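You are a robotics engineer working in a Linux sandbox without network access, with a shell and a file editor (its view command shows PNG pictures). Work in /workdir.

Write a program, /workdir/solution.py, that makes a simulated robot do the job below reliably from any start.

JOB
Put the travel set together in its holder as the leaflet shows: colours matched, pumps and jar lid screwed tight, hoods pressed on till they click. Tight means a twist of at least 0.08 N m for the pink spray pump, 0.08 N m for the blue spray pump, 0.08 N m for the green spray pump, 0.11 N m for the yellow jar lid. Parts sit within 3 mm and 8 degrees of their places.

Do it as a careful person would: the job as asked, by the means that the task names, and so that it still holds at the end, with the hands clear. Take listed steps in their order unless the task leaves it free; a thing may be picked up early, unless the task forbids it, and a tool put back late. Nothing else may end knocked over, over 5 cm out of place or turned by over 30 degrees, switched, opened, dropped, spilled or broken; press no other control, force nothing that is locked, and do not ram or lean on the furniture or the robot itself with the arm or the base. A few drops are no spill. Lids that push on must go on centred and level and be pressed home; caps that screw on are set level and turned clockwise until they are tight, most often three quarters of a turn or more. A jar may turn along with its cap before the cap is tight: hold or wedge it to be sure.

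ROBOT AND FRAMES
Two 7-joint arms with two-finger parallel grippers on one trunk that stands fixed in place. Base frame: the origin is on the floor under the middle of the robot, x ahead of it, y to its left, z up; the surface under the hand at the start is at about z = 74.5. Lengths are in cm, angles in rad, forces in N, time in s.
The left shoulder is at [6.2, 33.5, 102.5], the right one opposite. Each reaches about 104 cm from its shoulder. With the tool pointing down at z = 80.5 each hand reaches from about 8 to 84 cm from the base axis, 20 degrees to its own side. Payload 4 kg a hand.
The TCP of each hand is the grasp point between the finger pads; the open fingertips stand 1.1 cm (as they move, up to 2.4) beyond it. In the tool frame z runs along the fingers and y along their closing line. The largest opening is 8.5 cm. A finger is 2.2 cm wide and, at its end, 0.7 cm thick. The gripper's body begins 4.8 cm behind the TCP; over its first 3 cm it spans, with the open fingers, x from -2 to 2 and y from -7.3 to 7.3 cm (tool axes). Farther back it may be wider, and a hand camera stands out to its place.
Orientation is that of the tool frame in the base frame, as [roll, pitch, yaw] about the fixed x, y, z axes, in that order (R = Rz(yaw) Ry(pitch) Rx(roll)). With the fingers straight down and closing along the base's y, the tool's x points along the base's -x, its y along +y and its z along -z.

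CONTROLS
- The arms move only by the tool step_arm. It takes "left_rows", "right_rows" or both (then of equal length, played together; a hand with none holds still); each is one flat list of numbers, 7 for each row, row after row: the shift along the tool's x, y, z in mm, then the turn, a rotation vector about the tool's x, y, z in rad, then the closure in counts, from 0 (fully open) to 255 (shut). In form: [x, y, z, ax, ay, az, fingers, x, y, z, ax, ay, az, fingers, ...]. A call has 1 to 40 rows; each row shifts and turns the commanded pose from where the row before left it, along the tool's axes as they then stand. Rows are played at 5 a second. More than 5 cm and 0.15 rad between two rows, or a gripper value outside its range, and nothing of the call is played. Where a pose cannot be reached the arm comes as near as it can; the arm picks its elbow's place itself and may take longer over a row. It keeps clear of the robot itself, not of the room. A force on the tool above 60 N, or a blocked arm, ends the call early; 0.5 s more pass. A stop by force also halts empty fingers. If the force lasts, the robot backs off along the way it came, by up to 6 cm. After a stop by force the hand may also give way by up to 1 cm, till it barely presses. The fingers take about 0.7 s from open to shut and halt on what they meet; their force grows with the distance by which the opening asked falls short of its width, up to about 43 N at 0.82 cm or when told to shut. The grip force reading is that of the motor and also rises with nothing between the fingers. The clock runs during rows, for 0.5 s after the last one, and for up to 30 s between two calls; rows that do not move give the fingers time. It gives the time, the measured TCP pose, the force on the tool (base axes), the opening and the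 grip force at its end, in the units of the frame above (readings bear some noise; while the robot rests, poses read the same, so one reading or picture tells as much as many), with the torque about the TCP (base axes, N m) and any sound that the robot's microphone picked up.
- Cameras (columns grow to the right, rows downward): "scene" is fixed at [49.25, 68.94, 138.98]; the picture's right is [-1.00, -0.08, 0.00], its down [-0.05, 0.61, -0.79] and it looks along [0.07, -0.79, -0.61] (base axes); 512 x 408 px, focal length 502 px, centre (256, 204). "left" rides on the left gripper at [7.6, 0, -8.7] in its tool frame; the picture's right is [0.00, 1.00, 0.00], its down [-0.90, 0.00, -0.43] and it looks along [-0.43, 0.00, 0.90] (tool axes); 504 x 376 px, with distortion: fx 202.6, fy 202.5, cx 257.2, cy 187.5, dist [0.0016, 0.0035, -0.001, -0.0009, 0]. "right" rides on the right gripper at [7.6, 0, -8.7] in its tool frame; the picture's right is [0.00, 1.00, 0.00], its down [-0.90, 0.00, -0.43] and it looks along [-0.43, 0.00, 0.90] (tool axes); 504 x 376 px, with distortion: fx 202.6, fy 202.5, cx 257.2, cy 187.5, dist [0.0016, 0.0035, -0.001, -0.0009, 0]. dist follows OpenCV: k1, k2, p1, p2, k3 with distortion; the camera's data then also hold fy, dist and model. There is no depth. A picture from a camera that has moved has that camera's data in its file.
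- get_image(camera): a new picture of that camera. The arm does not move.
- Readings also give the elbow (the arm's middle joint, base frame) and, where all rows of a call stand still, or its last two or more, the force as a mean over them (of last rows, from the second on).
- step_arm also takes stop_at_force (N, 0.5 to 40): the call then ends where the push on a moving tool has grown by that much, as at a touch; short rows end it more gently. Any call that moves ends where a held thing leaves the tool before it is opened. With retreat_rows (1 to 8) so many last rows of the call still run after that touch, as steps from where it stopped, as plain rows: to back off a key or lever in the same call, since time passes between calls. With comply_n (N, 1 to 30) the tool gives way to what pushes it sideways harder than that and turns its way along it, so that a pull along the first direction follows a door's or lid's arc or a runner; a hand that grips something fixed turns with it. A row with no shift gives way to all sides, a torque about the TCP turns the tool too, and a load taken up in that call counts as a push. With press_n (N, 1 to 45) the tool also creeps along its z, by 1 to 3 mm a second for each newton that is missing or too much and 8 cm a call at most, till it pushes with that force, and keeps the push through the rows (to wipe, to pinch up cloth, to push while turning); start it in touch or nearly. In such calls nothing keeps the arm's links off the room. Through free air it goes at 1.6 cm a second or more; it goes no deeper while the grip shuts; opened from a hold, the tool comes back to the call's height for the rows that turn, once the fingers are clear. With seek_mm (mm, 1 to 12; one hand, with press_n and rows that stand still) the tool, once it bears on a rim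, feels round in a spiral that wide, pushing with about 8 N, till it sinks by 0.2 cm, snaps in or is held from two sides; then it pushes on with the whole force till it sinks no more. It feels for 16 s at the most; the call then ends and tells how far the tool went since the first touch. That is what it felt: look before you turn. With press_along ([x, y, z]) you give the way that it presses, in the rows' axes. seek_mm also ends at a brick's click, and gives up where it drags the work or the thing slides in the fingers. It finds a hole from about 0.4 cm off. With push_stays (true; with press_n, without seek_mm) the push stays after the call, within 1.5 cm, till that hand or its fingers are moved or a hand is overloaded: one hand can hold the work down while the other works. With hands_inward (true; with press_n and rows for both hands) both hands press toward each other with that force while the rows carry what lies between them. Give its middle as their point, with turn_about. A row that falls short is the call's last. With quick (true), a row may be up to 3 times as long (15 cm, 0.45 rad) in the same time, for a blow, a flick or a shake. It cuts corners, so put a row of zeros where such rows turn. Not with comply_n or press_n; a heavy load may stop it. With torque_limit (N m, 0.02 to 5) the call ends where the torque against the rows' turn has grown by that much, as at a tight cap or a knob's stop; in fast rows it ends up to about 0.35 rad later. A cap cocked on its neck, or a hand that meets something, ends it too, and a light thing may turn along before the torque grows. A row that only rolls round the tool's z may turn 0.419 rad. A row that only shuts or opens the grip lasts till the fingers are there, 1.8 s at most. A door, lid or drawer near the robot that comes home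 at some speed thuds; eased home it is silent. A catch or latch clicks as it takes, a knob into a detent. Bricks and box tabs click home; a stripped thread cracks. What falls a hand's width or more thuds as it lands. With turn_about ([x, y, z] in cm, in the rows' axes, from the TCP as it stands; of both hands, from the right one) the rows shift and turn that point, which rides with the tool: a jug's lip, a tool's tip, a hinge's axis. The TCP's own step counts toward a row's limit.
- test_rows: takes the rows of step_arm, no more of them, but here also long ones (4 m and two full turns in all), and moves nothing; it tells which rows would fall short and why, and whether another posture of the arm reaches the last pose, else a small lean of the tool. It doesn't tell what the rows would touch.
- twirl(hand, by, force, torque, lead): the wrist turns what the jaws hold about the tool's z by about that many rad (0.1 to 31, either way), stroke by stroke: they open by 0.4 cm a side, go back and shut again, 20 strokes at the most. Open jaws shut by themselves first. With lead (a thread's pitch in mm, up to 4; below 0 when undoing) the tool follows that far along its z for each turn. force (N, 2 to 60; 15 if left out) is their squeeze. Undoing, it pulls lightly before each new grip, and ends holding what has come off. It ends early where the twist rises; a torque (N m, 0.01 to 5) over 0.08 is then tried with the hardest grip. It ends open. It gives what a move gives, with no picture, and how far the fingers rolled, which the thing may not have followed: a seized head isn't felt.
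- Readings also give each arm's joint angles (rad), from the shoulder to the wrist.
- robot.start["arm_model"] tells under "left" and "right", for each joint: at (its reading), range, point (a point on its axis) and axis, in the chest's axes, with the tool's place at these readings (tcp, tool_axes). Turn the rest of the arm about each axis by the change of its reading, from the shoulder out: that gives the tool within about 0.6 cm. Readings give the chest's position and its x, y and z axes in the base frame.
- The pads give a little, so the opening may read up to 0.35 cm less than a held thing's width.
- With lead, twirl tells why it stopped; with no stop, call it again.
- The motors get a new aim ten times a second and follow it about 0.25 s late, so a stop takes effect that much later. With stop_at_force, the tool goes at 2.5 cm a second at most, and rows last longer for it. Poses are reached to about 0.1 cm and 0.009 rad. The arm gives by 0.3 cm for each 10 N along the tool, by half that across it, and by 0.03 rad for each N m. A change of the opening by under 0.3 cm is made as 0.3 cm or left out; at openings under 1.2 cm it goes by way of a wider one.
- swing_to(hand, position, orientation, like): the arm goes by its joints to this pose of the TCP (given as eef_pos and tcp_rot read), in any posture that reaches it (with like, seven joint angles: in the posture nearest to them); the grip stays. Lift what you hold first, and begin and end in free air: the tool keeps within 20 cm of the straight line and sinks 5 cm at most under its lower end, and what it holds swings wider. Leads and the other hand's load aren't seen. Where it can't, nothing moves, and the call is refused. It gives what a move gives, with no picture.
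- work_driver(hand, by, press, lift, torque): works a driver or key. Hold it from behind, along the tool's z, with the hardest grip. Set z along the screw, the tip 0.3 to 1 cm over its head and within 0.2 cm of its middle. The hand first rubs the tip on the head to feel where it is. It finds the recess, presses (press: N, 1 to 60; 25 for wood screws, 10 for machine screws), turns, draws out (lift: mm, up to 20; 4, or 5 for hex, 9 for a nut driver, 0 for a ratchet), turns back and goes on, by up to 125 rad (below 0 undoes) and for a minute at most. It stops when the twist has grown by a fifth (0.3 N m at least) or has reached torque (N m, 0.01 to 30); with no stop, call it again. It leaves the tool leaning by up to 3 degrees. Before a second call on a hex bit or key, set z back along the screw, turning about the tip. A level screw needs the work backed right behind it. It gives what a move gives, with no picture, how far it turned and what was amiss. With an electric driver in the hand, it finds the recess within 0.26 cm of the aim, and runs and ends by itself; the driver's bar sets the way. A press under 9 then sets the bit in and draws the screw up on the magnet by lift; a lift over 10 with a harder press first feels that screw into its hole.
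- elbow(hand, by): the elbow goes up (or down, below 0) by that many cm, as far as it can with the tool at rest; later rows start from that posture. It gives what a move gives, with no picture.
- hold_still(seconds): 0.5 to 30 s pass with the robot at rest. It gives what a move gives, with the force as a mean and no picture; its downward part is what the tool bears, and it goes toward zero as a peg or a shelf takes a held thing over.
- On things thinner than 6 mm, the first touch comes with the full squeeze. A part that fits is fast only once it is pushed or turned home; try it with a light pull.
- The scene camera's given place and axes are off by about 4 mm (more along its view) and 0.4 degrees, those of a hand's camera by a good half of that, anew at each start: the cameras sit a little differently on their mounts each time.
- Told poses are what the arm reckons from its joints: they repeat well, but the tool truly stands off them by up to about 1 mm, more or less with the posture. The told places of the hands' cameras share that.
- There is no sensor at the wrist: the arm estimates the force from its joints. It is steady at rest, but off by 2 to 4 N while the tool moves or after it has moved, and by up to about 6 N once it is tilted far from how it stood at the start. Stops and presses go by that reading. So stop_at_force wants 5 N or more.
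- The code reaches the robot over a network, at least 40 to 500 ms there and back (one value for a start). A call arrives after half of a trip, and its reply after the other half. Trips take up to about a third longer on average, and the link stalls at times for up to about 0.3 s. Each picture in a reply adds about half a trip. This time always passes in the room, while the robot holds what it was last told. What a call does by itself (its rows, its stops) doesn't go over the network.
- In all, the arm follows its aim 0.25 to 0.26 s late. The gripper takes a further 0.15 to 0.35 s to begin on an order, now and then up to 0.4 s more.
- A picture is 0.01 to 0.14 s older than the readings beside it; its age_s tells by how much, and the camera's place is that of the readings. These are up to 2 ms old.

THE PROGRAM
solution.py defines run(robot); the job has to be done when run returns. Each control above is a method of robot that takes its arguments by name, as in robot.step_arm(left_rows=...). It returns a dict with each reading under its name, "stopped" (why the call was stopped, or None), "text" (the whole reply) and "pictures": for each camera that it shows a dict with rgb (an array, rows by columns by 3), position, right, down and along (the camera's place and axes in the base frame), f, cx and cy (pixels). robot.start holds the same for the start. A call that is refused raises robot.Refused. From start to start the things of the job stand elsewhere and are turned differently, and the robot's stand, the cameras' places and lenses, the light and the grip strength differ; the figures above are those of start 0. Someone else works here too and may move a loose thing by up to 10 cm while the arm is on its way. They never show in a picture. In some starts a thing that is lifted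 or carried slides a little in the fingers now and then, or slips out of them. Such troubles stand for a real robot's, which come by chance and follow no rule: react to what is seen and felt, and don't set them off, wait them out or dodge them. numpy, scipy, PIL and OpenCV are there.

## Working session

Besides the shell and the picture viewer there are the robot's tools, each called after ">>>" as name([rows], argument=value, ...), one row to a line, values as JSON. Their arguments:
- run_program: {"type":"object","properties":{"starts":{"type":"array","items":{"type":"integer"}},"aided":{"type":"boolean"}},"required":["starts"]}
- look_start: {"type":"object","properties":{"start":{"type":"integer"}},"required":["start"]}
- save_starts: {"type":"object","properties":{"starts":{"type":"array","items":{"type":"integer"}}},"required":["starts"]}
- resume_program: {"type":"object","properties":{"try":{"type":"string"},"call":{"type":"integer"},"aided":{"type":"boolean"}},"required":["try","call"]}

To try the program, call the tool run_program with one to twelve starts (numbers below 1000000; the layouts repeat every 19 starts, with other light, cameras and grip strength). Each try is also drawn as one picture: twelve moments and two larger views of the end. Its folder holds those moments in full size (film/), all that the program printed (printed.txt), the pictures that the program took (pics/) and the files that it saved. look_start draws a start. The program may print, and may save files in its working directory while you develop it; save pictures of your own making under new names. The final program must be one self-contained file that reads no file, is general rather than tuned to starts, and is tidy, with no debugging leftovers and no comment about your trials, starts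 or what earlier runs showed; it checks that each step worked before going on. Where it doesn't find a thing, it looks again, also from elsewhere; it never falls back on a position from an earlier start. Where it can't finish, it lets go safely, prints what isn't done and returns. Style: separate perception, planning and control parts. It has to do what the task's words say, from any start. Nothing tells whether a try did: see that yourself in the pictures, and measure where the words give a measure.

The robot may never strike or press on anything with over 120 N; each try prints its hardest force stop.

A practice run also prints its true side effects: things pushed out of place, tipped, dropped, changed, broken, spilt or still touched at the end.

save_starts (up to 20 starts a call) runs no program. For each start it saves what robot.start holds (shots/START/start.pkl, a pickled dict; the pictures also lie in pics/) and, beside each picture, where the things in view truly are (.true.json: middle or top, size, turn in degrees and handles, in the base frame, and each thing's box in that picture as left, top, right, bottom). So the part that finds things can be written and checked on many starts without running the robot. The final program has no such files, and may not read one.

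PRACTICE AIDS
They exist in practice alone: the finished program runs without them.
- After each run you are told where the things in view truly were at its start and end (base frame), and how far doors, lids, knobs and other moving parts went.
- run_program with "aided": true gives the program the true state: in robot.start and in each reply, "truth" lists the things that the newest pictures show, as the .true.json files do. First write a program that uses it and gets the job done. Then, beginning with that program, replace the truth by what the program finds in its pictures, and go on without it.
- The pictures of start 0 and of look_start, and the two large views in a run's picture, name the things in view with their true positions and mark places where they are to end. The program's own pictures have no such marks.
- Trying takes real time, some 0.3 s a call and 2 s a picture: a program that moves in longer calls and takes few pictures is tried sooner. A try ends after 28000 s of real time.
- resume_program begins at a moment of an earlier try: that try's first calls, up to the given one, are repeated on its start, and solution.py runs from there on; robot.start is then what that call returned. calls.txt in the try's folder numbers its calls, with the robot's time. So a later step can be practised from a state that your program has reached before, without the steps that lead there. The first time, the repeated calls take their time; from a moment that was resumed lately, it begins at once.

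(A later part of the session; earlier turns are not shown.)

```bash
cd /workdir && cat src/a_common.py src/b_shapes.py src/f_job.py
```

```text
import copy
import functools
import itertools
from dataclasses import dataclass

import cv2
import numpy as np
from scipy.spatial.transform import Rotation

X, Y, Z = np.eye(3)


def unit(v):
    return v / np.maximum(np.linalg.norm(v, axis=-1, keepdims=True), 1e-12)


def rot(vector):
    """Rotation matrix of a rotation vector."""
    return cv2.Rodrigues(np.asarray(vector, float))[0]


def rotvec(matrix):
    return Rotation.from_matrix(matrix).as_rotvec()


def angle_between(a, b):
    return float(np.arccos(np.clip(unit(a) @ unit(b), -1.0, 1.0)))


def turn_onto(a, b):
    """The smallest rotation that takes direction a to direction b."""
    axis = np.cross(a, b)
    if np.linalg.norm(axis) < 1e-9:
        axis = np.cross(a, X if abs(a[0]) < 0.9 else Y)
    return rot(unit(axis) * angle_between(a, b))


def heading(angle):
    return np.array([np.cos(angle), np.sin(angle), 0.0])


class Pose:
    """A rigid transform: rotation matrix R and position p (cm)."""

    def __init__(self, R=np.eye(3), p=(0.0, 0.0, 0.0)):
        self.R = np.array(R, float)
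        self.p = np.array(p, float)

    def __matmul__(self, other):
        return Pose(self.R @ other.R, self.R @ other.p + self.p)

    def apply(self, points):
        return np.asarray(points, float) @ self.R.T + self.p

    def local(self, points):
        return (np.asarray(points, float) - self.p) @ self.R

    def inverse(self):
        return Pose(self.R.T, -self.R.T @ self.p)

    def shifted(self, by):
        return Pose(self.R, self.p + by)

    def rolled(self, angle):
        """Turned about its own z."""
        return Pose(self.R @ rot(Z * angle), self.p)

    def toward(self, other, share):
        turn = rot(share * rotvec(self.R.T @ other.R))
        return Pose(self.R @ turn, self.p + share * (other.p - self.p))

    def gap_to(self, other):
        """Distance (cm) and angle (rad) to another pose."""
        return (float(np.linalg.norm(other.p - self.p)),
                float(np.linalg.norm(rotvec(self.R.T @ other.R))))

    @property
    def axis(self):
        return self.R[:, 2]

    @property
    def yaw(self):
        return float(np.arctan2(self.R[1, 0], self.R[0, 0]))


def pointing_down(yaw, lean=0.0):
    """Tool axes with the camera's side toward yaw; a positive lean swings the fingers that way."""
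    x = heading(yaw)
    return np.column_stack([x, np.cross(-Z, x), -Z]) @ rot(Y * lean)
# ======================================================================== shapes of things

NOTHING, WHITE, BLACK, HOLE, PINK, BLUE, GREEN, YELLOW, WOOD, TEAL = range(10)
COLOUR_NAMES = {PINK: "pink", BLUE: "blue", GREEN: "green", YELLOW: "yellow"}
SKIN = 0.01


def box(x, y, z, paint):
    """A box between the given pairs of bounds."""
    bounds = np.array([x, y, z], float)
    return False, bounds.mean(1), np.ptp(bounds, axis=1) / 2, paint


def drum(radius, z, paint, x=0.0, y=0.0):
    """An upright cylinder between two heights."""
    return True, (x, y, np.mean(z)), (radius, radius, np.ptp(z) / 2), paint


def about(middle, size):
    return middle - size / 2, middle + size / 2


def side_labels(width, label, z, paint):
    faces = [about(side * width / 2, SKIN) for side in (-1, 1)]
    return ([box(face, about(0, label), z, paint) for face in faces]
            + [box(about(0, label), face, z, paint) for face in faces])


class Shape:
    """Boxes and cylinders in a thing's own frame. The flat ones are prints and holes on it."""

    def __init__(self, solids):
        self.solids = solids
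        self.round, self.centre, self.half, self.paint = map(np.array, zip(*solids))
        self.flat = self.half.min(1) < SKIN
        self.thin = self.round & (self.half[:, 0] < 0.3)
        self.low, self.high = (self.centre - self.half).min(0), (self.centre + self.half).max(0)
        self.middle, self.width = (self.low + self.high) / 2, float(self.high[0] - self.low[0])
        self.radius = float(np.linalg.norm(self.high - self.low) / 2)

    def cast(self, origin, rays):
        """How far each unit ray goes till it meets the shape, and the paint that it meets."""
        start, rays = origin - self.centre, np.where(np.abs(rays) < 1e-9, 1e-9, rays)[:, None]
        first, second = (-self.half - start) / rays, (self.half - start) / rays
        enter, leave = np.minimum(first, second).max(2), np.maximum(first, second).min(2)
        if self.round.any():
            a = (rays[..., :2] ** 2).sum(2)
            b = (rays[..., :2] * start[:, :2]).sum(2)
            square = b ** 2 - a * ((start[:, :2] ** 2).sum(1) - self.half[:, 0] ** 2)
            root = np.sqrt(np.maximum(square, 0))
            enter = np.where(self.round, np.maximum(enter, (-b - root) / a), enter)
            leave = np.where(self.round, np.minimum(leave, (-b + root) / a), leave)
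        depth = np.where((enter < leave) & (enter > 0), enter, np.inf)
        nearest = depth.min(1)
        return nearest, np.where(np.isfinite(nearest), self.paint[depth.argmin(1)], NOTHING)

    def distance(self, points):
        """Signed distance of points from the shape."""
        best = np.full(points.shape[:-1], np.inf)
        for i in np.flatnonzero(~self.flat):
            offset = np.abs(points - self.centre[i])
            if self.round[i]:
                offset = np.stack([np.hypot(offset[..., 0], offset[..., 1]), offset[..., 2]], -1)
            over = offset - self.half[i, 3 - offset.shape[-1]:]
            outside = np.sqrt((np.maximum(over, 0) ** 2).sum(-1))
            best = np.minimum(best, outside + np.minimum(over.max(-1), 0))
        return best

    def surface(self, step, chosen):
        """Points on the uncovered faces of the chosen solids, with their outward areas."""
        points, areas = [], []
        for i in np.flatnonzero(chosen):
            half = self.half[i]
            for k, side in itertools.product((2,) if self.round[i] else range(3), (-1, 1)):
                spans = [[side * h] if j == k else spread(h, step) for j, h in enumerate(half)]
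                face = np.array(list(itertools.product(*spans)))
                area = 4 * np.prod(np.delete(half, k))
                if self.round[i]:
                    face, area = face[np.hypot(*face[:, :2].T) < half[0]], area * np.pi / 4
                if area > 0.1:
                    points.append(self.centre[i] + face)
                    areas.append(np.tile(np.eye(3)[k] * side * area / len(face), (len(face), 1)))
            if self.round[i] and not self.flat[i]:
                ring, levels = circle(half[0], step), spread(half[2], step)
                area = 4 * np.pi * half[0] * half[2] / (len(ring) * len(levels))
                points += [self.centre[i] + ring * half[0] + Z * level for level in levels]
                areas += [ring * area] * len(levels)
        points, areas = np.vstack(points), np.vstack(areas)
        bare = self.distance(points + 0.05 * unit(areas)) > 0
        return points[bare], areas[bare]

    def skin(self, least_step):
        """Points all over the outside, corners and rims included; bulky solids get them sparser."""
        points = []
        for is_round, centre, half in zip(self.round, self.centre, self.half):
            step = max(least_step, 0.5 * half.min())
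            grid = np.array(list(itertools.product(*(np.linspace(-h, h, int(2 * h / step) + 2) for h in half))))
            grid = grid[(np.abs(grid) > half - 1e-9).any(1)]
            if is_round:
                grid[:, :2] = unit(grid[:, :2]) * np.abs(grid[:, :2]).max(1, keepdims=True)
            points.append(centre + grid)
        points = np.vstack(points)
        return points[self.distance(points) > -0.05]

    def edges(self, step):
        """Points on all sharp edges, the edges' directions, and for flat solids their normal."""
        lines = []
        for is_round, centre, half in zip(self.round, self.centre, self.half):
            ends, normal = [(0,) if h < SKIN else (-h, h) for h in half], 1.0 * (half < SKIN)
            if is_round and half[0] > 0.45:
                ring = circle(half[0], step)
                lines += [(centre + ring * half[0] + Z * end, np.cross(Z, ring), normal) for end in ends[2]]
            for k in () if is_round else np.flatnonzero(half > SKIN):
                pitch = max(step, half[k] / 10)
                spans = [spread(half[k] - 0.1, pitch) if j == k else ends[j] for j in range(3)]
                lines.append((centre + np.array(list(itertools.product(*spans))), np.eye(3)[k], normal))
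        return tuple(map(np.vstack, zip(*(np.broadcast_arrays(*line) for line in lines))))

    def flanks(self, eye, step):
        """Points on the lines along which the cylinders' sides turn out of sight."""
        points = [np.empty((0, 3))]
        for i in np.flatnonzero(self.round & ~self.flat & ~self.thin):
            offset, radius = eye - self.centre[i], self.half[i, 0]
            swing = np.arccos(min(radius / max(np.hypot(*offset[:2]), 1e-6), 1.0))
            for side in (-1, 1):
                foot = self.centre[i] + radius * heading(np.arctan2(offset[1], offset[0]) + side * swing)
                points.append(foot + np.outer(spread(self.half[i, 2], step), Z))
        return np.vstack(points)


def spread(half, step):
    """Evenly spaced values that fill the range from -half to half."""
    count = max(1, round(2 * half / step))
    return ((np.arange(count) + 0.5) * 2 / count - 1) * half


def circle(radius, step):
    return np.array([heading(a) for a in spread(np.pi, min(step / radius, 0.8))])


POCKETS = {PINK: -8.6, BLUE: -3.2, GREEN: 2.2, YELLOW: 8.4}
POCKET_FLOOR = 0.5
HOLDER_TOP = 2.6
BOARD_TOP = 0.8


def holder_shape():
    solids = [box(about(0, 23.2), about(0, 6.8), (0, HOLDER_TOP), WHITE)]
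    for paint, x in POCKETS.items():
        mouth = 4.3 if paint == YELLOW else 3.5
        solids += [box(about(x, mouth), about(0, mouth), about(HOLDER_TOP, SKIN), HOLE),
                   box(about(x, 2.8), about(-2.8, 0.7), about(HOLDER_TOP, SKIN), paint),
                   box(about(x, 2.8), about(-3.4, SKIN), about(1.3, 1.2), paint)]
    return Shape(solids)


def bottle_shape(paint):
    return Shape([box(about(0, 3.2), about(0, 3.2), (0, 7.1), WHITE), drum(0.9, (7.1, 8.4), WHITE),
                  drum(0.63, about(8.4, SKIN), HOLE)] + side_labels(3.2, 2.3, (4.0, 7.0), paint))


def jar_shape(paint):
    return Shape([box(about(0, 4), about(0, 4), (0, 3.2), WHITE), drum(1.73, (3.2, 4.3), WHITE),
                  drum(1.41, about(4.3, SKIN), HOLE)] + side_labels(4, 3.1, (1.85, 3.1), paint))


def pump_shape(paint):
    return Shape([drum(1.27, (0, 1.55), paint), drum(0.86, (1.55, 2.2), paint),
                  drum(0.65, (2.2, 3.6), WHITE), drum(0.37, (-1.4, 0), WHITE),
                  drum(0.2, (-6.1, -1.4), WHITE)])


def hood_shape(paint):
    return Shape([drum(1.17, (0, 2.58), paint)])


def lid_shape(paint):
    return Shape([drum(2.07, (0, 1.3), paint)])


@dataclass(frozen=True)
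class Fit:
    """How a kind of part is held and where it goes."""

    base: str             # the kind of thing that it sits on
    set_at: float         # its height over the base's origin when just set on
    home_at: float        # and when fastened
    slack: float          # how much higher it may be let go
    overrun: float        # how much deeper the fingers need room
    pinch_heights: tuple  # where on its main body the grip may be centred


FITS = {"bottle": Fit("holder", POCKET_FLOOR, POCKET_FLOOR, 0.8, 0.3, (5.9, 5.0, 6.6)),
        "jar": Fit("holder", POCKET_FLOOR, POCKET_FLOOR, 0.9, -0.35, (2.9, 2.5, 3.2)),
        "pump": Fit("bottle", 7.65, 7.1, 0.35, 0.25, (0.8, 1.1, 1.4)),
        "hood": Fit("pump", 1.8, 1.7, 0.25, 0.25, (1.3, 1.7, 2.1)),
        "lid": Fit("jar", 3.95, 3.45, 0.22, 0.25, (0.7, 0.9, 1.15, 0.2))}


def board_shape():
    return Shape([box(about(0, 22), about(0, 18), (0, BOARD_TOP), WOOD)])


def rack_shape():
    return Shape([box(about(0, 21), about(0, 19), (0, BOARD_TOP), WOOD),
                  box(about(0, 17), about(4.5, 3.4), (BOARD_TOP, 7.4), WOOD)]
                 + [drum(0.58, about(7.4, SKIN), HOLE, x, 4.5) for x in (-6, 0, 6)])


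def fingertip(gap):
    """How far the fingertips stand beyond the TCP at this opening."""
    return float(np.sqrt(5.75 ** 2 - (gap / 2 - 0.57) ** 2) - 3.3)


def hand_shape(gap, fingers_only=False):
    """The gripper with its camera and wrist, in the tool frame."""
    tip, pad = fingertip(gap), gap / 2
    solids = [box(about(0, 4), about(0, min(14.6, 12.4 + gap / 2)), (-7.8, -4.8), BLACK)]
    for side in (-1, 1):
        solids += [box(about(0, 2.2), (side * pad, side * (pad + 0.8)), (tip - 3.8, tip), BLACK),
                   box(about(0, 2.2), (side * pad, side * (pad + 1.45)), (tip - 3.8, tip - 1.6), BLACK),
                   box(about(0, 3.9), (side * pad, side * (pad + 3.05)), (-5.5, tip - 3.6), BLACK)]
    if not fingers_only:
        solids += [drum(4.3, (-14, -6.3), BLACK), drum(4.8, (-30, -14), BLACK),
                   box((3, 9.6), about(0, 4.4), (-12.5, -8), BLACK),
                   box((-7, -3), about(0, 4), (-13.5, -8.5), BLACK)]
    return Shape(solids)
# ======================================================================== the job

MOST_ATTEMPTS = 8


class Job:
    """Puts the set together part by part, in the leaflet's order."""

    def __init__(self, robot):
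        self.scene = Scene()
        self.handler = Handler(robot, self.scene)
        self.hands = self.handler.hands
        self.surveys = 0

    def planner(self, part, spread):
        return Planner(self.scene, self.hands, part, spread)

    def survey(self, hands):
        """Views of the whole table, each time from other places."""
        offset = self.scene.random.uniform(-4, 4, 3) * (1, 1, 0.5) * (self.surveys > 0)
        self.surveys += 1
        return [view for hand in hands
                for view in self.handler.views_from(hand, survey_poses(hand.kinematics.outward, offset))]

    def look_around(self, hand, thing, point, count, distance):
        return self.handler.views_from(hand, viewpoints(self.scene, hand, thing, point, count, distance))

    def hand_for(self, point, leeway):
        """The hand that holds something, else the one at work unless the point is too far over to the other's side."""
        return max(self.hands, key=lambda hand: hand.kinematics.outward * point[1] / 2
                   + leeway * (not hand.parked) + 1000 * bool(hand.load))

    def take_stock(self):
        """Finds all things, and tunes the cameras on the holder."""
        scene, views = self.scene, []
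        for hand in sorted(self.hands, key=lambda hand: -hand.kinematics.outward * hand.pose.p[1]):
            self.handler.park(hand)
        while scene.holder.pose is None:
            if self.surveys == 3:
                raise Setback("the holder is nowhere to be seen")
            views = self.survey(self.hands)
            scene.find_holder(views)
        scene.find_fixtures(views)
        middle = scene.holder.pose.apply(Z * HOLDER_TOP)
        close = [view for hand in self.hands[::-1] for view in self.look_around(hand, scene.holder, middle, 4, 3)]
        if scene.drift(scene.holder, close) is not None:
            scene.calibrate(close + views)
        scene.find(scene.parts, views)
        scene.assume_leaflet()

    def inspect_set(self, part):
        """Looks at the holder where a part belongs, and farther afield if the holder is gone."""
        scene = self.scene
        for attempt in range(5):
            known = scene.holder.pose is not None
            point = (scene.holder.pose.apply((POCKETS[part.paint], 0, 4)) if known else scene.holder.last_seen)
            hand = self.hand_for(point, 14)
            if known or attempt < 2:
                views = self.look_around(hand, scene.holder, point, 3, 7 if known else 10)
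            else:
                views = self.survey([hand] if hand.load else self.hands)
            scene.track_set(views)
            if known and scene.holder.pose is not None:
                scene.check_seated(part, views)
                return
        raise Setback("the holder is nowhere to be seen")

    def locate(self, part):
        """Looks at a loose part from close by, and farther afield if it is not where it was."""
        scene = self.scene
        for attempt in range(5):
            if part.pose is None and (attempt >= 2 or part.last_seen is None):
                scene.find(scene.parts, self.survey(self.hands))
                if part.pose is None and (attempt >= 2 or part.last_seen is None):
                    break
            point, known = part.last_seen, part.pose is not None
            hand = self.hand_for(0.7 * point + 0.3 * scene.goal(part).p, 3)
            views = self.look_around(hand, part, point, 3, 6 if known else 10)
            scene.review(views)
            if part.pose is not None and np.linalg.norm(part.centre - point) < 4 and scene.pinpoint(part, views):
                return
        raise Setback(f"the {part.name} is nowhere to be seen")

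    def bring(self, part, spread):
        """Takes a loose part to its place, by way of a free spot if the grip has to change."""
        for _ in range(3):
            self.locate(part)
            if self.scene.in_place(part, part.pose):
                return self.scene.seat(part, part.pose)
            planner = self.planner(part, spread)
            transfer = planner.plan()
            if transfer is None:
                break
            self.handler.pick(part, transfer)
            if transfer.rest is None:
                return self.deliver(transfer.hand, part, spread)
            self.handler.set_down(transfer.hand, planner, transfer.rest)
        raise Setback(f"no grip takes the {part.name} to its place")

    def deliver(self, hand, part, spread):
        """Seats the part in the hand, after a fresh look at the holder if that turns out to have moved."""
        try:
            self.handler.insert(hand, self.planner(part, spread))
        except Setback:
            if self.scene.holder.pose is not None or not hand.load:
                raise
            self.inspect_set(part)
            self.handler.insert(hand, self.planner(part, spread))

    def fasten(self, part, spread):
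        if part.is_square or part.kind == "hood" and self.handler.heard_click():
            return True
        planner = self.planner(part, spread)
        plan = planner.pressing() if part.kind == "hood" else planner.stroke()
        if plan is None:
            raise Setback(f"no hand gets at the {part.name}")
        if part.kind == "hood":
            return self.handler.press(part, *plan)
        self.handler.screw(part, *plan)
        return True

    def advance(self, part, spread):
        """Does what is left to do for one part and checks it."""
        scene, fit = self.scene, FITS[part.kind]
        for hand in self.hands:
            hand.sounds = ""
        if not part.seat:
            self.bring(part, spread)
        part.fastened = self.fasten(part, spread)
        if part.fastened:
            scene.seat(part, Pose(part.pose.R, scene.goal(part).p + Z * (fit.home_at - fit.set_at)))
        self.inspect_set(part)

    def empty_hands(self):
        """Puts down whatever is still held: as planned for a change of grip, or else just as it hangs."""
        for hand in self.hands:
            if hand.load:
                planner = self.planner(hand.load, 0.0)
                rests = list(planner.resting_poses()) + list(planner.hanging_poses(hand.pose @ hand.grip.held))
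                rest = next((rest for rest in rests if planner.best_pose(hand, hand.grip, rest)[0] < 15), None)
                if rest is None:
                    raise Setback(f"there is no place to put the {hand.load.name} down")
                self.handler.set_down(hand, planner, rest)

    def is_due(self, part):
        base = self.scene.base_of(part)
        return not part.fastened and (base.fastened or not base.is_part)

    def assemble(self):
        attempts, steps, troubled = dict.fromkeys(self.scene.parts, 0), list(FITS), False
        while due := [part for part in attempts if self.is_due(part) and attempts[part] < MOST_ATTEMPTS]:
            part = min(due, key=lambda part: (steps.index(part.kind), attempts[part]))
            attempts[part] += 1
            try:
                if troubled or self.scene.holder.pose is None:
                    self.empty_hands()
                    self.inspect_set(part)
                troubled = False
                if self.is_due(part):
                    self.advance(part, 0.6 * (attempts[part] - 1))
            except Setback as setback:
                troubled = True
                print(f"{part.name}: {setback}")

    def clear_away(self):
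        self.empty_hands()
        for hand in self.hands:
            hand.opening = hand.OPEN
            self.handler.park(hand)


def run(robot):
    job = Job(robot)
    for stage in (job.take_stock, job.assemble, job.clear_away):
        try:
            stage()
        except Setback as setback:
            print(setback)
    undone = [part.name for part in job.scene.parts if not part.fastened]
    print(f"Not done: {', '.join(undone)}." if undone else "The travel set is complete.")
```

```bash
cd /workdir && cat src/e1_hand.py src/e2_moves.py
```

```text
# ======================================================================== control: one arm

class Setback(Exception):
    """A step did not go as planned. The job is taken up again from what the cameras show."""


class Hand:
    """An arm with its gripper and its camera. Both hands share one dict of the latest readings."""

    OPEN = 8.5
    MOST_ROWS = 40
    CALM, BRISK = (4.5, 0.14), (10.0, 0.32)

    def __init__(self, robot, side, readings):
        self.robot, self.side, self.readings = robot, side, readings
        chest = Pose(np.array(readings["chest axes"]).T, readings["chest position"])
        self.kinematics = Kinematics(readings["arm_model"][side], chest)
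        self.camera, self.opening, self.parked = Camera(), self.OPEN, False
        self.load = self.grip = None
        self.sounds = ""

    def reading(self, name):
        return self.readings[f"{self.side}_{name}"]

    @property
    def pose(self):
        return Pose(Rotation.from_euler("xyz", self.reading("tcp_rot")).as_matrix(), self.reading("eef_pos"))

    @property
    def joints(self):
        return np.array(self.reading("joint angles"))

    @property
    def gap(self):
        return self.reading("finger_gap")

    @property
    def outline(self):
        return outline_with(self.load, self.grip.held) if self.load else HAND_OUTLINE

    def call(self, control, **arguments):
        try:
            reply = getattr(self.robot, control)(**arguments)
        except self.robot.Refused as refusal:
            raise Setback(f"{control} was refused: {refusal}") from refusal
        self.readings.update(reply)
        self.sounds += str(reply.get("heard") or "")
        if self.load and self.gap < 0.3 * self.grip.width:
            self.lose_load()
        return reply

    def lose_load(self):
        part, self.load = self.load, None
        part.last_seen = np.append(self.pose.p[:2], TABLE_HEIGHT + 1.5)
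        raise Setback(f"the {part.name} slipped out of the fingers")

    def look(self):
        picture = self.call("get_image", camera=self.side)["pictures"][self.side]
        return View(picture, self.camera, self.pose, self.gap)

    def rows(self, poses):
        """The rows that take the tool through these poses, as the argument for this hand."""
        closure = int(np.clip(round((self.OPEN - self.opening) * 255 / self.OPEN), 0, 255))
        steps = [last.inverse() @ pose for last, pose in zip([self.pose] + poses, poses)]
        return {f"{self.side}_rows": [float(value) for step in steps
                                      for value in (*step.p * 10, *rotvec(step.R), closure)]}

    def play(self, poses, **options):
        """Takes the tool through closely spaced poses. Tells whether it got through without a stop."""
        for first in range(0, len(poses), self.MOST_ROWS):
            if self.call("step_arm", **self.rows(poses[first:first + self.MOST_ROWS]), **options)["stopped"]:
                return False
        return True

    def can_follow(self, path):
        poses = paced([self.pose] + path, *self.BRISK)
        return (len(poses) <= self.MOST_ROWS
                and f"{self.side} hand would fall short" not in self.call("test_rows", **self.rows(poses)))

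    def follow(self, *legs, brisk=False):
        """Goes along paths through free air, halting for a moment at the end of each."""
        poses = [self.pose]
        for leg in legs:
            steps = paced(poses[-1:] + leg, *(self.BRISK if brisk else self.CALM))
            if len(steps) > 1 or poses[-1].gap_to(leg[-1])[0] > 0.01 or leg is legs[-1]:
                poses += steps + steps[-1:]
        through = self.play(poses[1:], quick=brisk)
        if through and not self.is_at(poses[-1], 1.2, 0.08) and self.is_at(poses[-1], 3.0, 0.14):
            through = self.play(poses[-1:] * 2)
        if not through or not self.is_at(poses[-1], 1.2, 0.08):
            raise Setback(f"the {self.side} hand did not get where it was sent")

    def is_at(self, pose, distance, angle):
        return np.all(np.less(self.pose.gap_to(pose), (distance, angle)))

    def settle(self, pose):
        """A short move that ends as exactly at a pose as the readings tell."""
        for _ in range(3):
            if not self.is_at(pose, 0.03, 0.004):
                self.follow([pose])

    def swing(self, pose):
        """Goes to a pose by the joints, in the posture that the planner has in mind."""
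        joints = self.kinematics.solve(pose)[0]
        if joints is None:
            raise Setback(f"the {self.side} hand cannot reach there")
        self.call("swing_to", hand=self.side, position=pose.p.tolist(), like=joints.tolist(),
                  orientation=Rotation.from_matrix(pose.R).as_euler("xyz").tolist())

    def touch(self, goal, force, stride=0.2, expected=np.inf):
        """Feels its way down to a pose and tells whether something stopped it.

        The force reading is rough, so a stop counts only at an expected height or twice at the same one.
        """
        for _ in range(8):
            if self.play(paced([self.pose, goal], stride, 0.05), stop_at_force=force):
                return False
            if abs(self.pose.p[2] - expected) < 0.12:
                break
            expected = self.pose.p[2]
        return True

    def approach(self, goal):
        """Goes to a pose close to things, and no farther than to an unexpected touch."""
        if self.touch(goal, 9.0, 0.5) and not self.is_at(goal, 0.2, 0.05):
            raise Setback(f"the {self.side} hand met something on its way")
        if not self.is_at(goal, 0.4, 0.05):
            raise Setback(f"the {self.side} hand did not get where it was sent")

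    def open(self, opening):
        self.load, self.opening = None, opening
        self.play([self.pose])

    def shut_on(self, width):
        """Shuts the fingers hard and makes sure that they hold something of this width."""
        opening = self.opening
        self.open(0.0)
        if not max(width - 0.4, 0.3 * width) < self.gap < width + 0.3:
            found = self.gap
            self.open(opening)
            raise Setback(f"the fingers shut to {found:.1f} cm instead of {width:.1f} cm")

    def press(self, force, rows):
        self.play([self.pose] * rows, press_n=force)

    def twist(self, angle, force, torque):
        """Turns clockwise while pressing. Tells how far it got and whether the torque stopped it."""
        self.press(force, 3)
        start = self.pose
        through = self.play(paced([start, start.rolled(angle)], 1.0, 0.09), press_n=force, torque_limit=torque)
        return rotvec(start.R.T @ self.pose.R)[2], not through
# ======================================================================== control: handling things

TOUCH_FORCE = 6.0
TWIST_FORCE, TWIST_TORQUE = 12.0, 0.25
MOST_TWIST = 3.4 * 2 * np.pi
SNAP_FORCES = (15.0, 25.0, 35.0, 45.0)
FEELING_SPOTS = [0.0 * X] + [radius * heading(angle) for radius, step in ((0.14, 1.05), (0.28, 0.63))
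                             for angle in np.arange(0, 6.2, step)]


class Handler:
    """Carries out planned moves with one hand at a time, checking each by sight and touch."""

    def __init__(self, robot, scene):
        readings = dict(robot.start)
        self.scene, self.hands = scene, [Hand(robot, side, readings) for side in ("left", "right")]

    def travel(self, hand, tool):
        """Takes the tool straight up and then across, to a pose or as near above it as is safe."""
        outline, brisk = hand.outline, hand.load is None
        start, goal = (cruising(self.scene, pose, outline) for pose in (hand.pose, tool))
        for route in routes(self.scene, hand.kinematics, hand.joints, start, goal, outline):
            if hand.can_follow(route):
                return hand.follow([start], route, brisk=brisk)
        high = [pose.shifted(Z * max(self.scene.table + 33 - pose.p[2], 0)) for pose in (start, goal)]
        hand.follow([start], [hand.kinematics.drawn_in(high[0], 35, 70)], brisk=brisk)
        hand.swing(hand.kinematics.drawn_in(high[1], 35, 70))
        hand.follow([goal], brisk=brisk)

    def park(self, hand):
        if not hand.parked:
            self.travel(hand, parking_pose(hand.kinematics.outward))
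            hand.parked = True

    def go(self, hand, tool):
        """Travels with one hand after the other one has made way."""
        for other in self.hands:
            if other is not hand:
                self.park(other)
        hand.parked = False
        self.travel(hand, tool)

    def past_load(self, hand, view):
        return view.without(hand.load.model.shape, view.tool @ hand.grip.held) if hand.load else view

    def views_from(self, hand, tools):
        """Views from those of the tool poses that the hand gets to."""
        views, load = [], hand.load
        if not load:
            hand.opening = hand.OPEN
        for tool in tools:
            try:
                self.go(hand, tool)
                views.append(self.past_load(hand, hand.look()))
            except Setback:
                if hand.load is not load:
                    raise
        return views

    def sight(self, thing, views):
        """The correction for a pose near a thing, from the hand's latest views of it."""
        drift = self.scene.drift(thing, views)
        if drift is None:
            self.scene.put(thing, None)
            raise Setback(f"the {thing.name} is no longer where it was")
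        return drift

    def pick(self, part, transfer):
        hand, width = transfer.hand, transfer.grip.width
        hand.opening = transfer.opening
        self.go(hand, stood_off(transfer.tool))
        views = [hand.look()]
        hand.approach(stood_off(self.sight(part, views) @ transfer.tool))
        views.append(hand.look())
        drift = self.sight(part, views)
        pose, tool = drift @ part.pose, drift @ transfer.tool
        hand.settle(stood_off(tool))
        try:
            hand.approach(tool)
            hand.shut_on(width)
        except Setback:
            self.withdraw(hand)
            raise
        hand.load, hand.grip = part, Grip(centred(part, hand.pose.inverse() @ pose, width), width)
        self.scene.put(part, None)
        self.withdraw(hand)
        self.check_load(hand, hand.look())

    def withdraw(self, hand):
        """Leaves the things the way that the hand came in."""
        knee = stood_off(hand.pose)
        hand.follow([hand.pose.toward(knee, 0.25)], [knee, cruising(self.scene, knee, hand.outline)])

    def check_load(self, hand, view):
        """Updates how the load lies in the fingers. Tells whether it has slid."""
        held = self.scene.slid_pose(hand.load, hand.grip.held, view)
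        if held is not None:
            hand.grip = Grip(centred(hand.load, held, hand.grip.width), hand.grip.width)
        return held is not None

    def bring_over(self, hand, planner, pose, seating):
        """Takes the load above a place, anew if it slides on the way. Returns its pose there and a view."""
        for _ in range(4):
            variant = planner.best_pose(hand, hand.grip, pose, seating)[1]
            if variant is None:
                break
            self.go(hand, variant @ hand.grip.held.inverse())
            view = hand.look()
            if not self.check_load(hand, view):
                return variant, self.past_load(hand, view)
        raise Setback(f"the {hand.load.name} cannot be put there as it is held")

    def insert(self, hand, planner):
        """Sets the load into its pocket or onto its base and lets go."""
        scene, part = self.scene, hand.load
        base = scene.base_of(part)
        place, view = self.bring_over(hand, planner, scene.goal(part), True)
        clearance = base.pose.p[2] + base.model.shape.high[2] + 0.7 - place.p[2] - part.model.shape.low[2]
        hand.approach((self.sight(scene.holder, [view]) @ place @ hand.grip.held.inverse()).shifted(Z * clearance))
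        near = hand.look()
        self.check_load(hand, near)
        tool = self.sight(scene.holder, [view, self.past_load(hand, near)]) @ place @ hand.grip.held.inverse()
        hand.sounds = ""
        self.feel_in(hand, tool, clearance, FITS[part.kind].slack)
        self.let_go(hand)
        scene.seat(part, place)
        self.withdraw(hand)

    def feel_in(self, hand, tool, clearance, slack):
        """Lowers the load to a pose, trying spots around it as long as it lands on a rim."""
        spots, rim = list(FEELING_SPOTS), np.inf
        hand.settle(tool.shifted(Z * clearance))
        while hand.touch(tool.shifted(spots[0] - 0.7 * Z), TOUCH_FORCE, expected=rim):
            if hand.pose.p[2] < tool.p[2] + slack:
                return
            past_one_rim = hand.pose.p[2] < rim - 1.2 < np.inf
            spots, rim = list(FEELING_SPOTS) if past_one_rim else spots[1:], hand.pose.p[2]
            if not spots:
                break
            hand.follow([hand.pose.shifted(0.3 * Z)], [tool.shifted(spots[0] + Z * (rim + 0.3 - tool.p[2]))])
        raise Setback(f"the {hand.load.name} did not go in")

    def let_go(self, hand):
        hand.open(hand.grip.width + RELEASE_MARGIN)

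    def set_down(self, hand, planner, rest):
        """Puts the load down at a free spot."""
        part = hand.load
        place, _ = self.bring_over(hand, planner, rest, False)
        tool = place @ hand.grip.held.inverse()
        hand.approach(tool.shifted(1.5 * Z))
        hand.touch(tool.shifted(-1.2 * Z), TOUCH_FORCE)
        pose = hand.pose @ hand.grip.held
        self.let_go(hand)
        self.scene.put(part, pose)
        self.withdraw(hand)

    def reach_cap(self, hand, tool, opening, clearance):
        """Brings the empty hand to just above a pose at a seated cap. Returns that pose as now seen."""
        hand.opening = opening
        self.go(hand, tool)
        tool = self.sight(self.scene.holder, [hand.look()]) @ tool
        hand.approach(tool.shifted(Z * clearance))
        hand.settle(tool.shifted(Z * clearance))
        return tool

    def screw(self, cap, hand, tool, angle):
        """Turns a cap stroke by stroke till two strokes in a row end at the torque."""
        width, total, stops = cap.model.shape.width, 0.0, 0
        tool = self.reach_cap(hand, tool, width + RELEASE_MARGIN, 2.0)
        try:
            hand.approach(tool)
            while stops < 2 and total < MOST_TWIST:
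                hand.shut_on(width)
                turned, stopped = hand.twist(angle, TWIST_FORCE, TWIST_TORQUE)
                total, stops = total + max(turned, 0.2), (stops + 1 if turned < 0.7 else 1) * stopped
                hand.open(width + RELEASE_MARGIN)
                hand.follow([hand.pose.shifted(Z)], [tool.rolled(turned / 2).shifted(Z), tool.shifted(Z)], brisk=True)
                hand.settle(tool)
        finally:
            self.withdraw(hand)

    def press(self, hood, hand, tool):
        """Presses a hood down ever harder. Tells whether it clicked."""
        tool = self.reach_cap(hand, tool, 0.0, 0.9)
        if hand.touch(tool.shifted(-0.5 * Z), TOUCH_FORCE):
            for force in SNAP_FORCES:
                if not self.heard_click():
                    hand.press(force, 6)
        self.withdraw(hand)
        return self.heard_click()

    def heard_click(self):
        return any(sound in hand.sounds for hand in self.hands for sound in ("snap", "click"))
```

```bash
cd /workdir && cat src/c1_view.py src/c2_fit.py
```

```text
# ======================================================================== perception: pictures

OPPONENT = np.array([[1, -1, 0] / np.sqrt(2), [1, 1, -2] / np.sqrt(6)], np.float32)
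HUES = [(WOOD, 50, 80, 0.15), (YELLOW, 71, 95, 0.33), (YELLOW, 67, 95, 0.46),
        (PINK, -25, 41, 0.14), (GREEN, 103, 192, 0.13), (TEAL, 195, 226, 0.2),
        (BLUE, 226, 260, 0.17)]
TINTS = np.zeros((TEAL + 1, 3))
TINTS[PINK:] = [heading(hue)[:2] @ OPPONENT for hue in np.radians([5, 240, 170, 78, 65, 212])]


def white_balanced(rgb):
    """The picture with the most common near-grey made neutral."""
    pixels = rgb[::4, ::4].reshape(-1, 3) + 1.0
    pixels = pixels[(pixels.mean(1) > 60) & (pixels.max(1) < 250)]
    tints, grey = np.log(pixels / pixels.mean(1, keepdims=True)), np.zeros(3)
    for radius in (0.2, 0.12, 0.08, 0.05):
        near = np.linalg.norm(tints - grey, axis=1) < radius
        if near.sum() > 100:
            grey = np.median(tints[near], axis=0)
    return np.clip(rgb / np.exp(grey), 0, 255).astype(np.uint8)


def classify(rgb):
    """The paint of each pixel, by hue and saturation."""
    smooth = cv2.GaussianBlur(rgb.astype(np.float32), (0, 0), 0.7)
    light = smooth.mean(2)
    chroma = smooth @ OPPONENT.T / (light[..., None] + 3)
    hue = np.degrees(np.arctan2(chroma[..., 1], chroma[..., 0]))
    saturation = np.linalg.norm(chroma, axis=2)
    paints = np.where(light < 30, BLACK, WHITE).astype(np.uint8)
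    for paint, first, last, least in HUES:
        paints[((hue - first) % 360 < last - first) & (saturation > least)
               & (saturation * light > 6)] = paint
    return paints


class Camera:
    """A hand's camera. The correction takes its told pose to its true one."""

    def __init__(self):
        self.correction = Pose()


class View:
    """An undistorted picture with its camera, and the hand that took it."""

    def __init__(self, picture, camera, tool, gap):
        self.camera, self.tool = camera, tool
        self.told = Pose(np.column_stack([picture[k] for k in ("right", "down", "along")]),
                         picture["position"])
        self.lens = np.array([[picture["f"], 0, picture["cx"]],
                              [0, picture.get("fy", picture["f"]), picture["cy"]], [0, 0, 1]])
        rgb = cv2.undistort(picture["rgb"], self.lens, np.array(picture.get("dist", [0.0] * 5)))
        self.rgb = white_balanced(rgb)
        self.paints = classify(self.rgb)
        self.size = np.array(self.paints.shape[::-1])
        self.paints[:3], self.paints[-3:], self.paints[:, :3], self.paints[:, -3:] = (NOTHING,) * 4
        self.paints = self.without(hand_shape(gap, fingers_only=True), tool).paints

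    def without(self, shape, pose):
        """The view with what this body covers left out."""
        coarse = self.size // 4
        _, paints = cast([(shape, pose)], self.pose.p, self.rays(pixel_grid((0, 0), coarse) * 4 + 1.5))
        hidden = (paints != NOTHING).reshape(coarse[::-1]).astype(np.uint8) * 255
        hidden = cv2.resize(hidden, tuple(self.size), interpolation=cv2.INTER_LINEAR) > 64
        view = copy.copy(self)
        view.paints = self.paints * (cv2.dilate(hidden.astype(np.uint8), np.ones((5, 5))) == 0)
        return view

    def from_tool(self):
        """The same view in the frame of the tool that took it."""
        view = copy.copy(self)
        view.told, view.tool = self.tool.inverse() @ self.told, Pose()
        return view

    @property
    def pose(self):
        return self.told @ self.camera.correction

    def project(self, points):
        seen = self.pose.local(points) @ self.lens.T
        return seen[..., :2] / np.maximum(seen[..., 2:], 1e-3)

    def rays(self, pixels):
        plane = (pixels - self.lens[:2, 2]) / np.diag(self.lens)[:2]
        return unit(np.concatenate([plane, np.ones_like(plane[..., :1])], -1)) @ self.pose.R.T

    def paints_at(self, pixels):
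        column, row = np.moveaxis(np.clip(np.rint(pixels), 0, self.size - 1).astype(int), -1, 0)
        return self.paints[row, column]

    def sees(self, points):
        return self.paints_at(self.project(points)) != NOTHING

    def scale_at(self, point):
        """Pixels per cm."""
        return self.lens[0, 0] / np.linalg.norm(point - self.pose.p)

    def standing_out(self, way, width):
        """By what factor (as a logarithm) pixels differ from what lies around a feature that wide."""
        blue = np.log(cv2.GaussianBlur(self.rgb[..., 2].astype(np.float32), (0, 0), 0.7) + 15)
        return cv2.morphologyEx(blue, way, np.ones((2 * int(width / 2) + 3,) * 2, np.uint8))

    def streaks(self, width):
        """How much each pixel looks like part of a thin white tube (0 to 1)."""
        bright, dark = (self.standing_out(way, width) for way in (cv2.MORPH_TOPHAT, cv2.MORPH_BLACKHAT))
        return np.clip((bright + 0.7 * dark - 0.04) / 0.2, 0, 1) * (self.paints == WHITE)

    def hollows(self, width):
        """How much each pixel looks like part of a dark opening (-1 to 1)."""
        return np.clip((self.standing_out(cv2.MORPH_BLACKHAT, 1.2 * width) - 0.35) / 0.3, -1, 1)


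def pixel_grid(corner, size):
    return np.stack(np.meshgrid(np.arange(size[0]), np.arange(size[1])), -1).reshape(-1, 2) + corner


def sample(image, pixels):
    """Bilinear lookup at a 2-D array of pixel positions."""
    return cv2.remap(image, pixels.astype(np.float32), None, cv2.INTER_LINEAR)


def cast(bodies, eye, rays):
    """Depth and paint of what each ray meets first among (shape, pose) pairs."""
    depths, paints = np.full(len(rays), np.inf), np.full(len(rays), NOTHING)
    for shape, pose in bodies:
        middle = pose.apply(shape.middle) - eye
        near = np.flatnonzero(middle @ middle - np.maximum(rays @ middle, 0) ** 2 < shape.radius ** 2)
        if len(near):
            depth, paint = shape.cast(pose.local(eye), rays[near] @ pose.R)
            nearer = depth < depths[near]
            depths[near[nearer]], paints[near[nearer]] = depth[nearer], paint[nearer]
    return depths, paints
# ======================================================================== perception: model fitting

GRAZING = 0.25


class Model:
    """A shape with the sample points by which it is compared with pictures."""

    def __init__(self, shape, step=0.4):
        self.shape, self.step = shape, step
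        self.edges = shape.edges(step * 0.75)
        self.patches = {paint: shape.surface(step, shape.paint == paint)
                        for paint in sorted(set(shape.paint)) if paint >= HOLE}
        self.colours = [paint for paint in self.patches if paint != HOLE]
        points, areas = map(np.vstack, zip(*(self.patches[paint] for paint in self.colours)))
        self.anchor = np.average(points, axis=0, weights=np.linalg.norm(areas, axis=1))
        slant = unit(np.array([0.5, 0.3, 1.0]))
        self.visible_area = sum(np.maximum(areas @ slant - GRAZING * np.linalg.norm(areas, axis=1), 0).sum()
                                for _, areas in self.patches.values())
        self.opening = 2 * shape.half[shape.paint == HOLE, 0].max(initial=0)
        self.tube = np.array([shape.centre[i] + Z * level for i in np.flatnonzero(shape.thin)
                              for level in spread(shape.half[i, 2], step / 2)]).reshape(-1, 3)
        self.hull = np.vstack([self.edges[0][::3], self.tube - 0.1 * Z])
        self.outline = shape.skin(0.7 * step + 0.4)


class Evidence:
    """Rates many poses at once by how much of a model's colour the views show, in square cm."""

    def __init__(self, model, views, others, near, reach, floor=-np.inf):
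        self.model, self.floor, self.layers = model, floor, []
        for view in views:
            maps = self.maps(view, others, near, reach)
            self.layers.append((view.pose, view.lens @ view.pose.R.T, maps))

    def maps(self, view, others, near, reach):
        covered = np.zeros(view.paints.shape, np.uint8)
        middle, span = view.project(near), reach * view.scale_at(near) * 1.5
        low, high = (np.clip(middle + way * span, 0, view.size).astype(int) // 2 for way in (-1, 1))
        if others and np.all(high > low):
            rays = view.rays(pixel_grid(low, high - low) * 2 + 0.5)
            depths, paints = cast(others, view.pose.p, rays)
            ahead = ((depths < np.linalg.norm(near - view.pose.p) - 0.5)
                     & (view.pose.p[2] + np.minimum(depths, 999) * rays[:, 2] > near[2] - 0.3))
            taken = np.isin(paints, list(self.model.patches))
            patch = (ahead | taken).reshape((high - low)[::-1]).repeat(2, 0).repeat(2, 1)
            covered[2 * low[1]:2 * high[1], 2 * low[0]:2 * high[0]] = patch
        known = (view.paints != NOTHING) & (cv2.dilate(covered, np.ones((3, 3))) == 0)
        maps = {}
        for paint in self.model.colours:
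            alike = (view.paints == BLACK) | ({paint, WOOD} == {YELLOW, WOOD}) & (view.paints == WOOD)
            maps[paint] = np.where(view.paints == paint, 1.0, np.where(alike, -0.3, -1.0))
        if self.model.opening:
            maps[HOLE] = view.hollows(self.model.opening * view.scale_at(near))
        if len(self.model.tube):
            maps[WHITE] = view.streaks(0.5 * view.scale_at(near))
        return {paint: cv2.GaussianBlur((value * known).astype(np.float32), (0, 0), 0.7)
                for paint, value in maps.items()}

    def __call__(self, turns, places):
        total = np.zeros(len(places))
        for camera, lens, maps in self.layers:
            eyes = np.einsum("nj,njk->nk", camera.p - places, turns)
            ranges = np.linalg.norm(eyes - self.model.anchor, axis=1, keepdims=True)
            matrices, origins = (lens @ turns).transpose(0, 2, 1), (places - camera.p) @ lens.T

            def lookup(paint, points):
                seen = points @ matrices + origins[:, None]
                return sample(maps[paint], seen[..., :2] / np.maximum(seen[..., 2:], 1e-3))

            for paint, (points, areas) in self.model.patches.items():
                facing = (eyes @ areas.T - (points * areas).sum(1)) / ranges
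                facing = np.maximum(facing - GRAZING * np.linalg.norm(areas, axis=1), 0)
                total += (facing * lookup(paint, points)).sum(1)
            if len(self.model.tube):
                total += 2.0 * lookup(WHITE, self.model.tube).mean(1)
        sunk = self.floor - 0.2 - (turns[:, 2] @ self.model.hull.T).min(1) - places[:, 2]
        return total / max(len(self.layers), 1) - 2 * np.maximum(sunk, 0)


def climb(evidence, turns, near, stride, swing, random):
    """Improves all the given orientations by random steps. Returns the best poses, best first."""
    anchor = evidence.model.anchor
    middles = near + random.normal(size=(len(turns), 3)) * stride * 0.5

    def rate(turns, middles):
        return evidence(turns, middles - turns @ anchor)

    scores = rate(turns, middles)
    for shrink in np.geomspace(1, 0.07, 48):
        size = shrink * random.uniform(0.2, 1, (len(turns), 1))
        twist = random.normal(size=middles.shape) * swing * size * random.integers(0, 2, size.shape)
        new_turns = Rotation.from_rotvec(twist).as_matrix() @ turns
        new_middles = middles + random.normal(size=middles.shape) * stride * size
        new_scores = rate(new_turns, new_middles)
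        better = new_scores > scores
        turns = np.where(better[:, None, None], new_turns, turns)
        middles = np.where(better[:, None], new_middles, middles)
        scores = np.maximum(scores, new_scores)
        order = np.argsort(-scores)[:max(40, round(len(scores) * 0.97))]
        turns, middles, scores = turns[order], middles[order], scores[order]
    return [Pose(turn, middle - turn @ anchor) for turn, middle in zip(turns, middles)]


class Outline:
    """The edges of a model that one view shows, each matched with an edge in the picture."""

    def __init__(self, model, pose, view, others, reach):
        self.view = view
        self.predict(model, pose, others)
        self.offsets, self.strengths = np.zeros((2, len(self.points)))
        if len(self.points):
            self.match(reach)

    def predict(self, model, pose, others):
        view, bodies = self.view, [(model.shape, pose)] + others
        eye = view.pose.p
        upright = np.vstack([model.shape.flanks(pose.local(eye), model.step * 0.75), model.tube])
        points, tangents, faces = map(np.vstack, zip(model.edges, (upright, 0 * upright + Z, 0 * upright)))
        tube = np.arange(len(points)) >= len(points) - len(model.tube)
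        open_to_view = np.abs((unit(pose.local(eye) - points) * faces).sum(1)) >= GRAZING * faces.sum(1)
        points, tangents = pose.apply(points), tangents @ pose.R.T
        pixels, rays = view.project(points), unit(points - eye)
        normals = unit(view.project(points + 0.02 * tangents) - pixels)[:, ::-1] * (1, -1)
        keep = open_to_view & (np.abs((rays * tangents).sum(1)) < 0.93)
        for side in (-2, 2):
            keep &= view.paints_at(pixels + side * normals) != NOTHING
        ranges = np.linalg.norm(points - eye, axis=1) - np.where(tube, 0.6, 0.08)
        keep[keep] = cast(bodies, eye, rays[keep])[0] > ranges[keep]
        points, pixels, normals, tube = points[keep], pixels[keep], normals[keep], tube[keep]
        before, after = (cast(bodies, eye, view.rays(pixels + side * normals))[1] for side in (-1.2, 1.2))
        own = np.isin(np.arange(TEAL + 1), list(model.patches))
        flip = own[after] & (~own[before] | (after == HOLE))
        inner, outer = np.where(flip, after, before), np.where(flip, before, after)
        self.points, self.pixels, self.tube = points, pixels, tube
        self.normals = np.where(flip[:, None], -normals, normals)
        self.paints = np.where(own[inner] & (inner != outer) & ~tube, inner, WHITE)
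        self.coloured = self.paints >= PINK

    def match(self, reach):
        steps = np.arange(-reach - 2, reach + 2.1, 0.5)
        lines = self.pixels[:, None] + steps[:, None] * self.normals[:, None]
        along = self.normals[:, None, ::-1] * (1, -1)
        profiles = np.mean([sample(self.view.rgb, lines + k * along) for k in (-1, 0, 1)], axis=0)
        light = profiles.mean((1, 2))[:, None] + 10
        slope = (profiles[:, 6:-2] - profiles[:, 2:-6]) / light[..., None]
        met, paints = self.view.paints_at(lines), self.paints[:, None]
        inside = (met == paints) | (paints == YELLOW) & (met == WOOD)
        leaves = (inside[:, :-8] | inside[:, 2:-6] | inside[:, 4:-4]) & (met[:, 8:] != paints)
        colour = np.maximum(-(slope * TINTS[paints]).sum(2), 0)
        plain = np.where(paints == HOLE, np.maximum(slope.mean(2), 0), np.abs(slope.mean(2)))
        response = np.where(self.coloured[:, None], colour, plain)
        if self.tube.any():
            response[self.tube] = self.ridges(lines[self.tube, 4:-4], self.normals[self.tube])
        steps = steps[4:-4]
        peak = np.zeros(response.shape, bool)
        peak[:, 1:-1] = (response[:, 1:-1] >= response[:, :-2]) & (response[:, 1:-1] > response[:, 2:])
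        merit = np.minimum(response, 0.3) * peak * (leaves | ~self.coloured[:, None])
        best = np.clip(np.argmax(merit * np.exp(-(steps / reach) ** 2), axis=1), 1, len(steps) - 2)
        rows = np.arange(len(best))
        left, middle, right = (response[rows, best + k] for k in (-1, 0, 1))
        fraction = np.clip((right - left) / np.maximum(4 * middle - 2 * left - 2 * right, 1e-6), -0.5, 0.5)
        self.offsets = steps[best] + 0.5 * fraction
        self.strengths = np.clip((merit[rows, best] - 0.02) / np.where(self.coloured, 0.05, 0.12), 0, 1)

    def ridges(self, lines, normals):
        """How much the picture along each line is brighter or darker than on both sides of it."""
        width = 1.2 + 0.22 * self.view.scale_at(self.points[self.tube].mean(0))
        along = normals[:, None, ::-1] * (1, -1)
        left, middle, right = (
            np.log(np.mean([sample(self.view.rgb, lines + side * width * normals[:, None] + k * along)
                            for k in (-2, -1, 0, 1, 2)], axis=0)[..., 1:].mean(2) + 15) for side in (-1, 0, 1))
        contrast = middle - (left + right) / 2
        return np.maximum(np.maximum(contrast, -0.6 * contrast) - 0.3 * np.abs(left - right), 0)

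    def support(self, tolerance=1.2):
        """How well each edge point is borne out by the picture (0 to 1)."""
        return self.strengths / (1 + (self.offsets / tolerance) ** 4)

    def equations(self, pivot, tolerance):
        """Weighted offsets and their derivatives by the thing's and by the camera's motion."""
        camera = self.view.pose
        seen = camera.local(self.points)
        across = self.normals * np.diag(self.view.lens)[:2] / seen[:, 2:]
        slope = np.column_stack([across, -(across * seen[:, :2]).sum(1) / seen[:, 2]])
        in_room = slope @ camera.R.T
        weights = np.sqrt(self.support(tolerance) * np.where((self.paints == WHITE) & ~self.tube, 0.3, 1.0))[:, None]
        return (weights[:, 0] * self.offsets,
                weights * np.hstack([np.cross(self.points - pivot, in_room), in_room]),
                -weights * np.hstack([np.cross(seen, slope), slope]))


FREE = np.array([0.5, 0.5, 0.5, 1.0, 1.0, 1.0])
FLAT = np.array([1e-4, 1e-4, 0.5, 1.0, 1.0, 1e-3])
SEATED = np.array([0.1, 0.1, 0.1, 0.3, 0.3, 0.3])
NEARBY = np.array([0.004, 0.004, 0.04, 0.1, 0.1, 0.06])
IN_GRIP = np.array([0.01, 0.1, 0.01, 0.3, 0.05, 0.03])
MOUNT = np.array([0.005, 0.005, 0.005, 0.2, 0.2, 0.3])
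PIXEL_DOUBT = 1.5


def refine(model, pose, views, others, doubt=FREE, frame=np.eye(3), calibrate=(),
           reaches=(5, 4, 3, 2.5, 2.5, 2)):
    """Moves a pose till the model's edges lie on those in the views.

    doubt is how far the pose may be off (three turns, three shifts, along the axes of frame).
    The cameras named in calibrate are corrected along with it.
    """
    start, axes = pose, np.kron(np.eye(2), frame.T)
    prior = np.diag(1 / np.concatenate([doubt] + [MOUNT] * len(calibrate)))
    prior[:6, :6] = prior[:6, :6] @ axes
    for reach in reaches:
        pivot = pose.apply(model.anchor)
        drift = [rotvec(pose.R @ start.R.T), pivot - start.apply(model.anchor)]
        drift += [part for c in calibrate for part in (rotvec(c.correction.R), c.correction.p)]
        matrix, target = [prior * PIXEL_DOUBT], [-prior @ np.concatenate(drift) * PIXEL_DOUBT]
        for view in views:
            offsets, by_thing, by_camera = Outline(model, pose, view, others, reach).equations(pivot, reach / 2)
            matrix.append(np.hstack([by_thing] + [by_camera * (c is view.camera) for c in calibrate]))
            target.append(offsets)
        step = np.linalg.lstsq(np.vstack(matrix), np.concatenate(target), rcond=None)[0].reshape(-1, 2, 3)
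        turn = rot(step[0, 0])
        pose = Pose(turn @ pose.R, pivot + step[0, 1] + turn @ (pose.p - pivot))
        for camera, (twist, shift) in zip(calibrate, step[1:]):
            camera.correction = camera.correction @ Pose(rot(twist), shift)
    return pose


def edge_support(model, pose, views, others):
    """The shares of coloured and of plain edge points that the views bear out, and the former's count."""
    outlines = [Outline(model, pose, view, others, 2.5) for view in views]
    support = np.concatenate([outline.support() for outline in outlines])
    coloured = np.concatenate([outline.coloured for outline in outlines])
    return (support[coloured].sum() / (coloured.sum() + 5),
            support[~coloured].sum() / ((~coloured).sum() + 5), int(coloured.sum()))


def facing_points(points, normals, view, others):
    """Which surface points a view shows, and not too slantwise."""
    rays = points - view.pose.p
    seen = ((-unit(rays) * normals).sum(1) > 0.3) & view.sees(points)
    return seen & (cast(others, view.pose.p, unit(rays))[0] > np.linalg.norm(rays, axis=1) - 0.1)


def presence(model, pose, views, others):
    """How many pixels of its colours a thing should fill in the views, and the share that it does."""
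    expected = matched = 0.0
    for view, paint in itertools.product(views, model.colours):
        points, areas = pose.apply(model.patches[paint][0]), model.patches[paint][1] @ pose.R.T
        seen = facing_points(points, unit(areas), view, others + [(model.shape, pose)])
        pixels = (unit(view.pose.p - points) * areas).sum(1) * seen * view.scale_at(pose.p) ** 2
        met = view.paints_at(view.project(points))
        expected += pixels[met != BLACK].sum()
        matched += pixels[(met == paint) | (paint == YELLOW) & (met == WOOD) & (model.opening > 0)].sum()
    return expected, matched / max(expected, 1.0)


def end_brightness(model, pose, views, others, top):
    """How bright one end of a cap looks beside the rest of it; None if no view shows that end."""
    points, areas = model.patches[model.colours[0]]
    on_end = (areas[:, 2] * (1 if top else -1) > 0) & (np.hypot(*points[:, :2].T) < 0.85 * model.shape.high[0])
    points, normals, ratios = pose.apply(points), unit(areas) @ pose.R.T, []
    for view in views:
        seen = facing_points(points, normals, view, others)
        if (seen & on_end).sum() > 0.4 * on_end.sum():
            light = sample(view.rgb, view.project(points)[None])[0].mean(1)
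            ratios.append(np.percentile(light[seen & on_end], 15) / np.percentile(light[seen], 75))
    return float(np.mean(ratios)) if ratios else None
```

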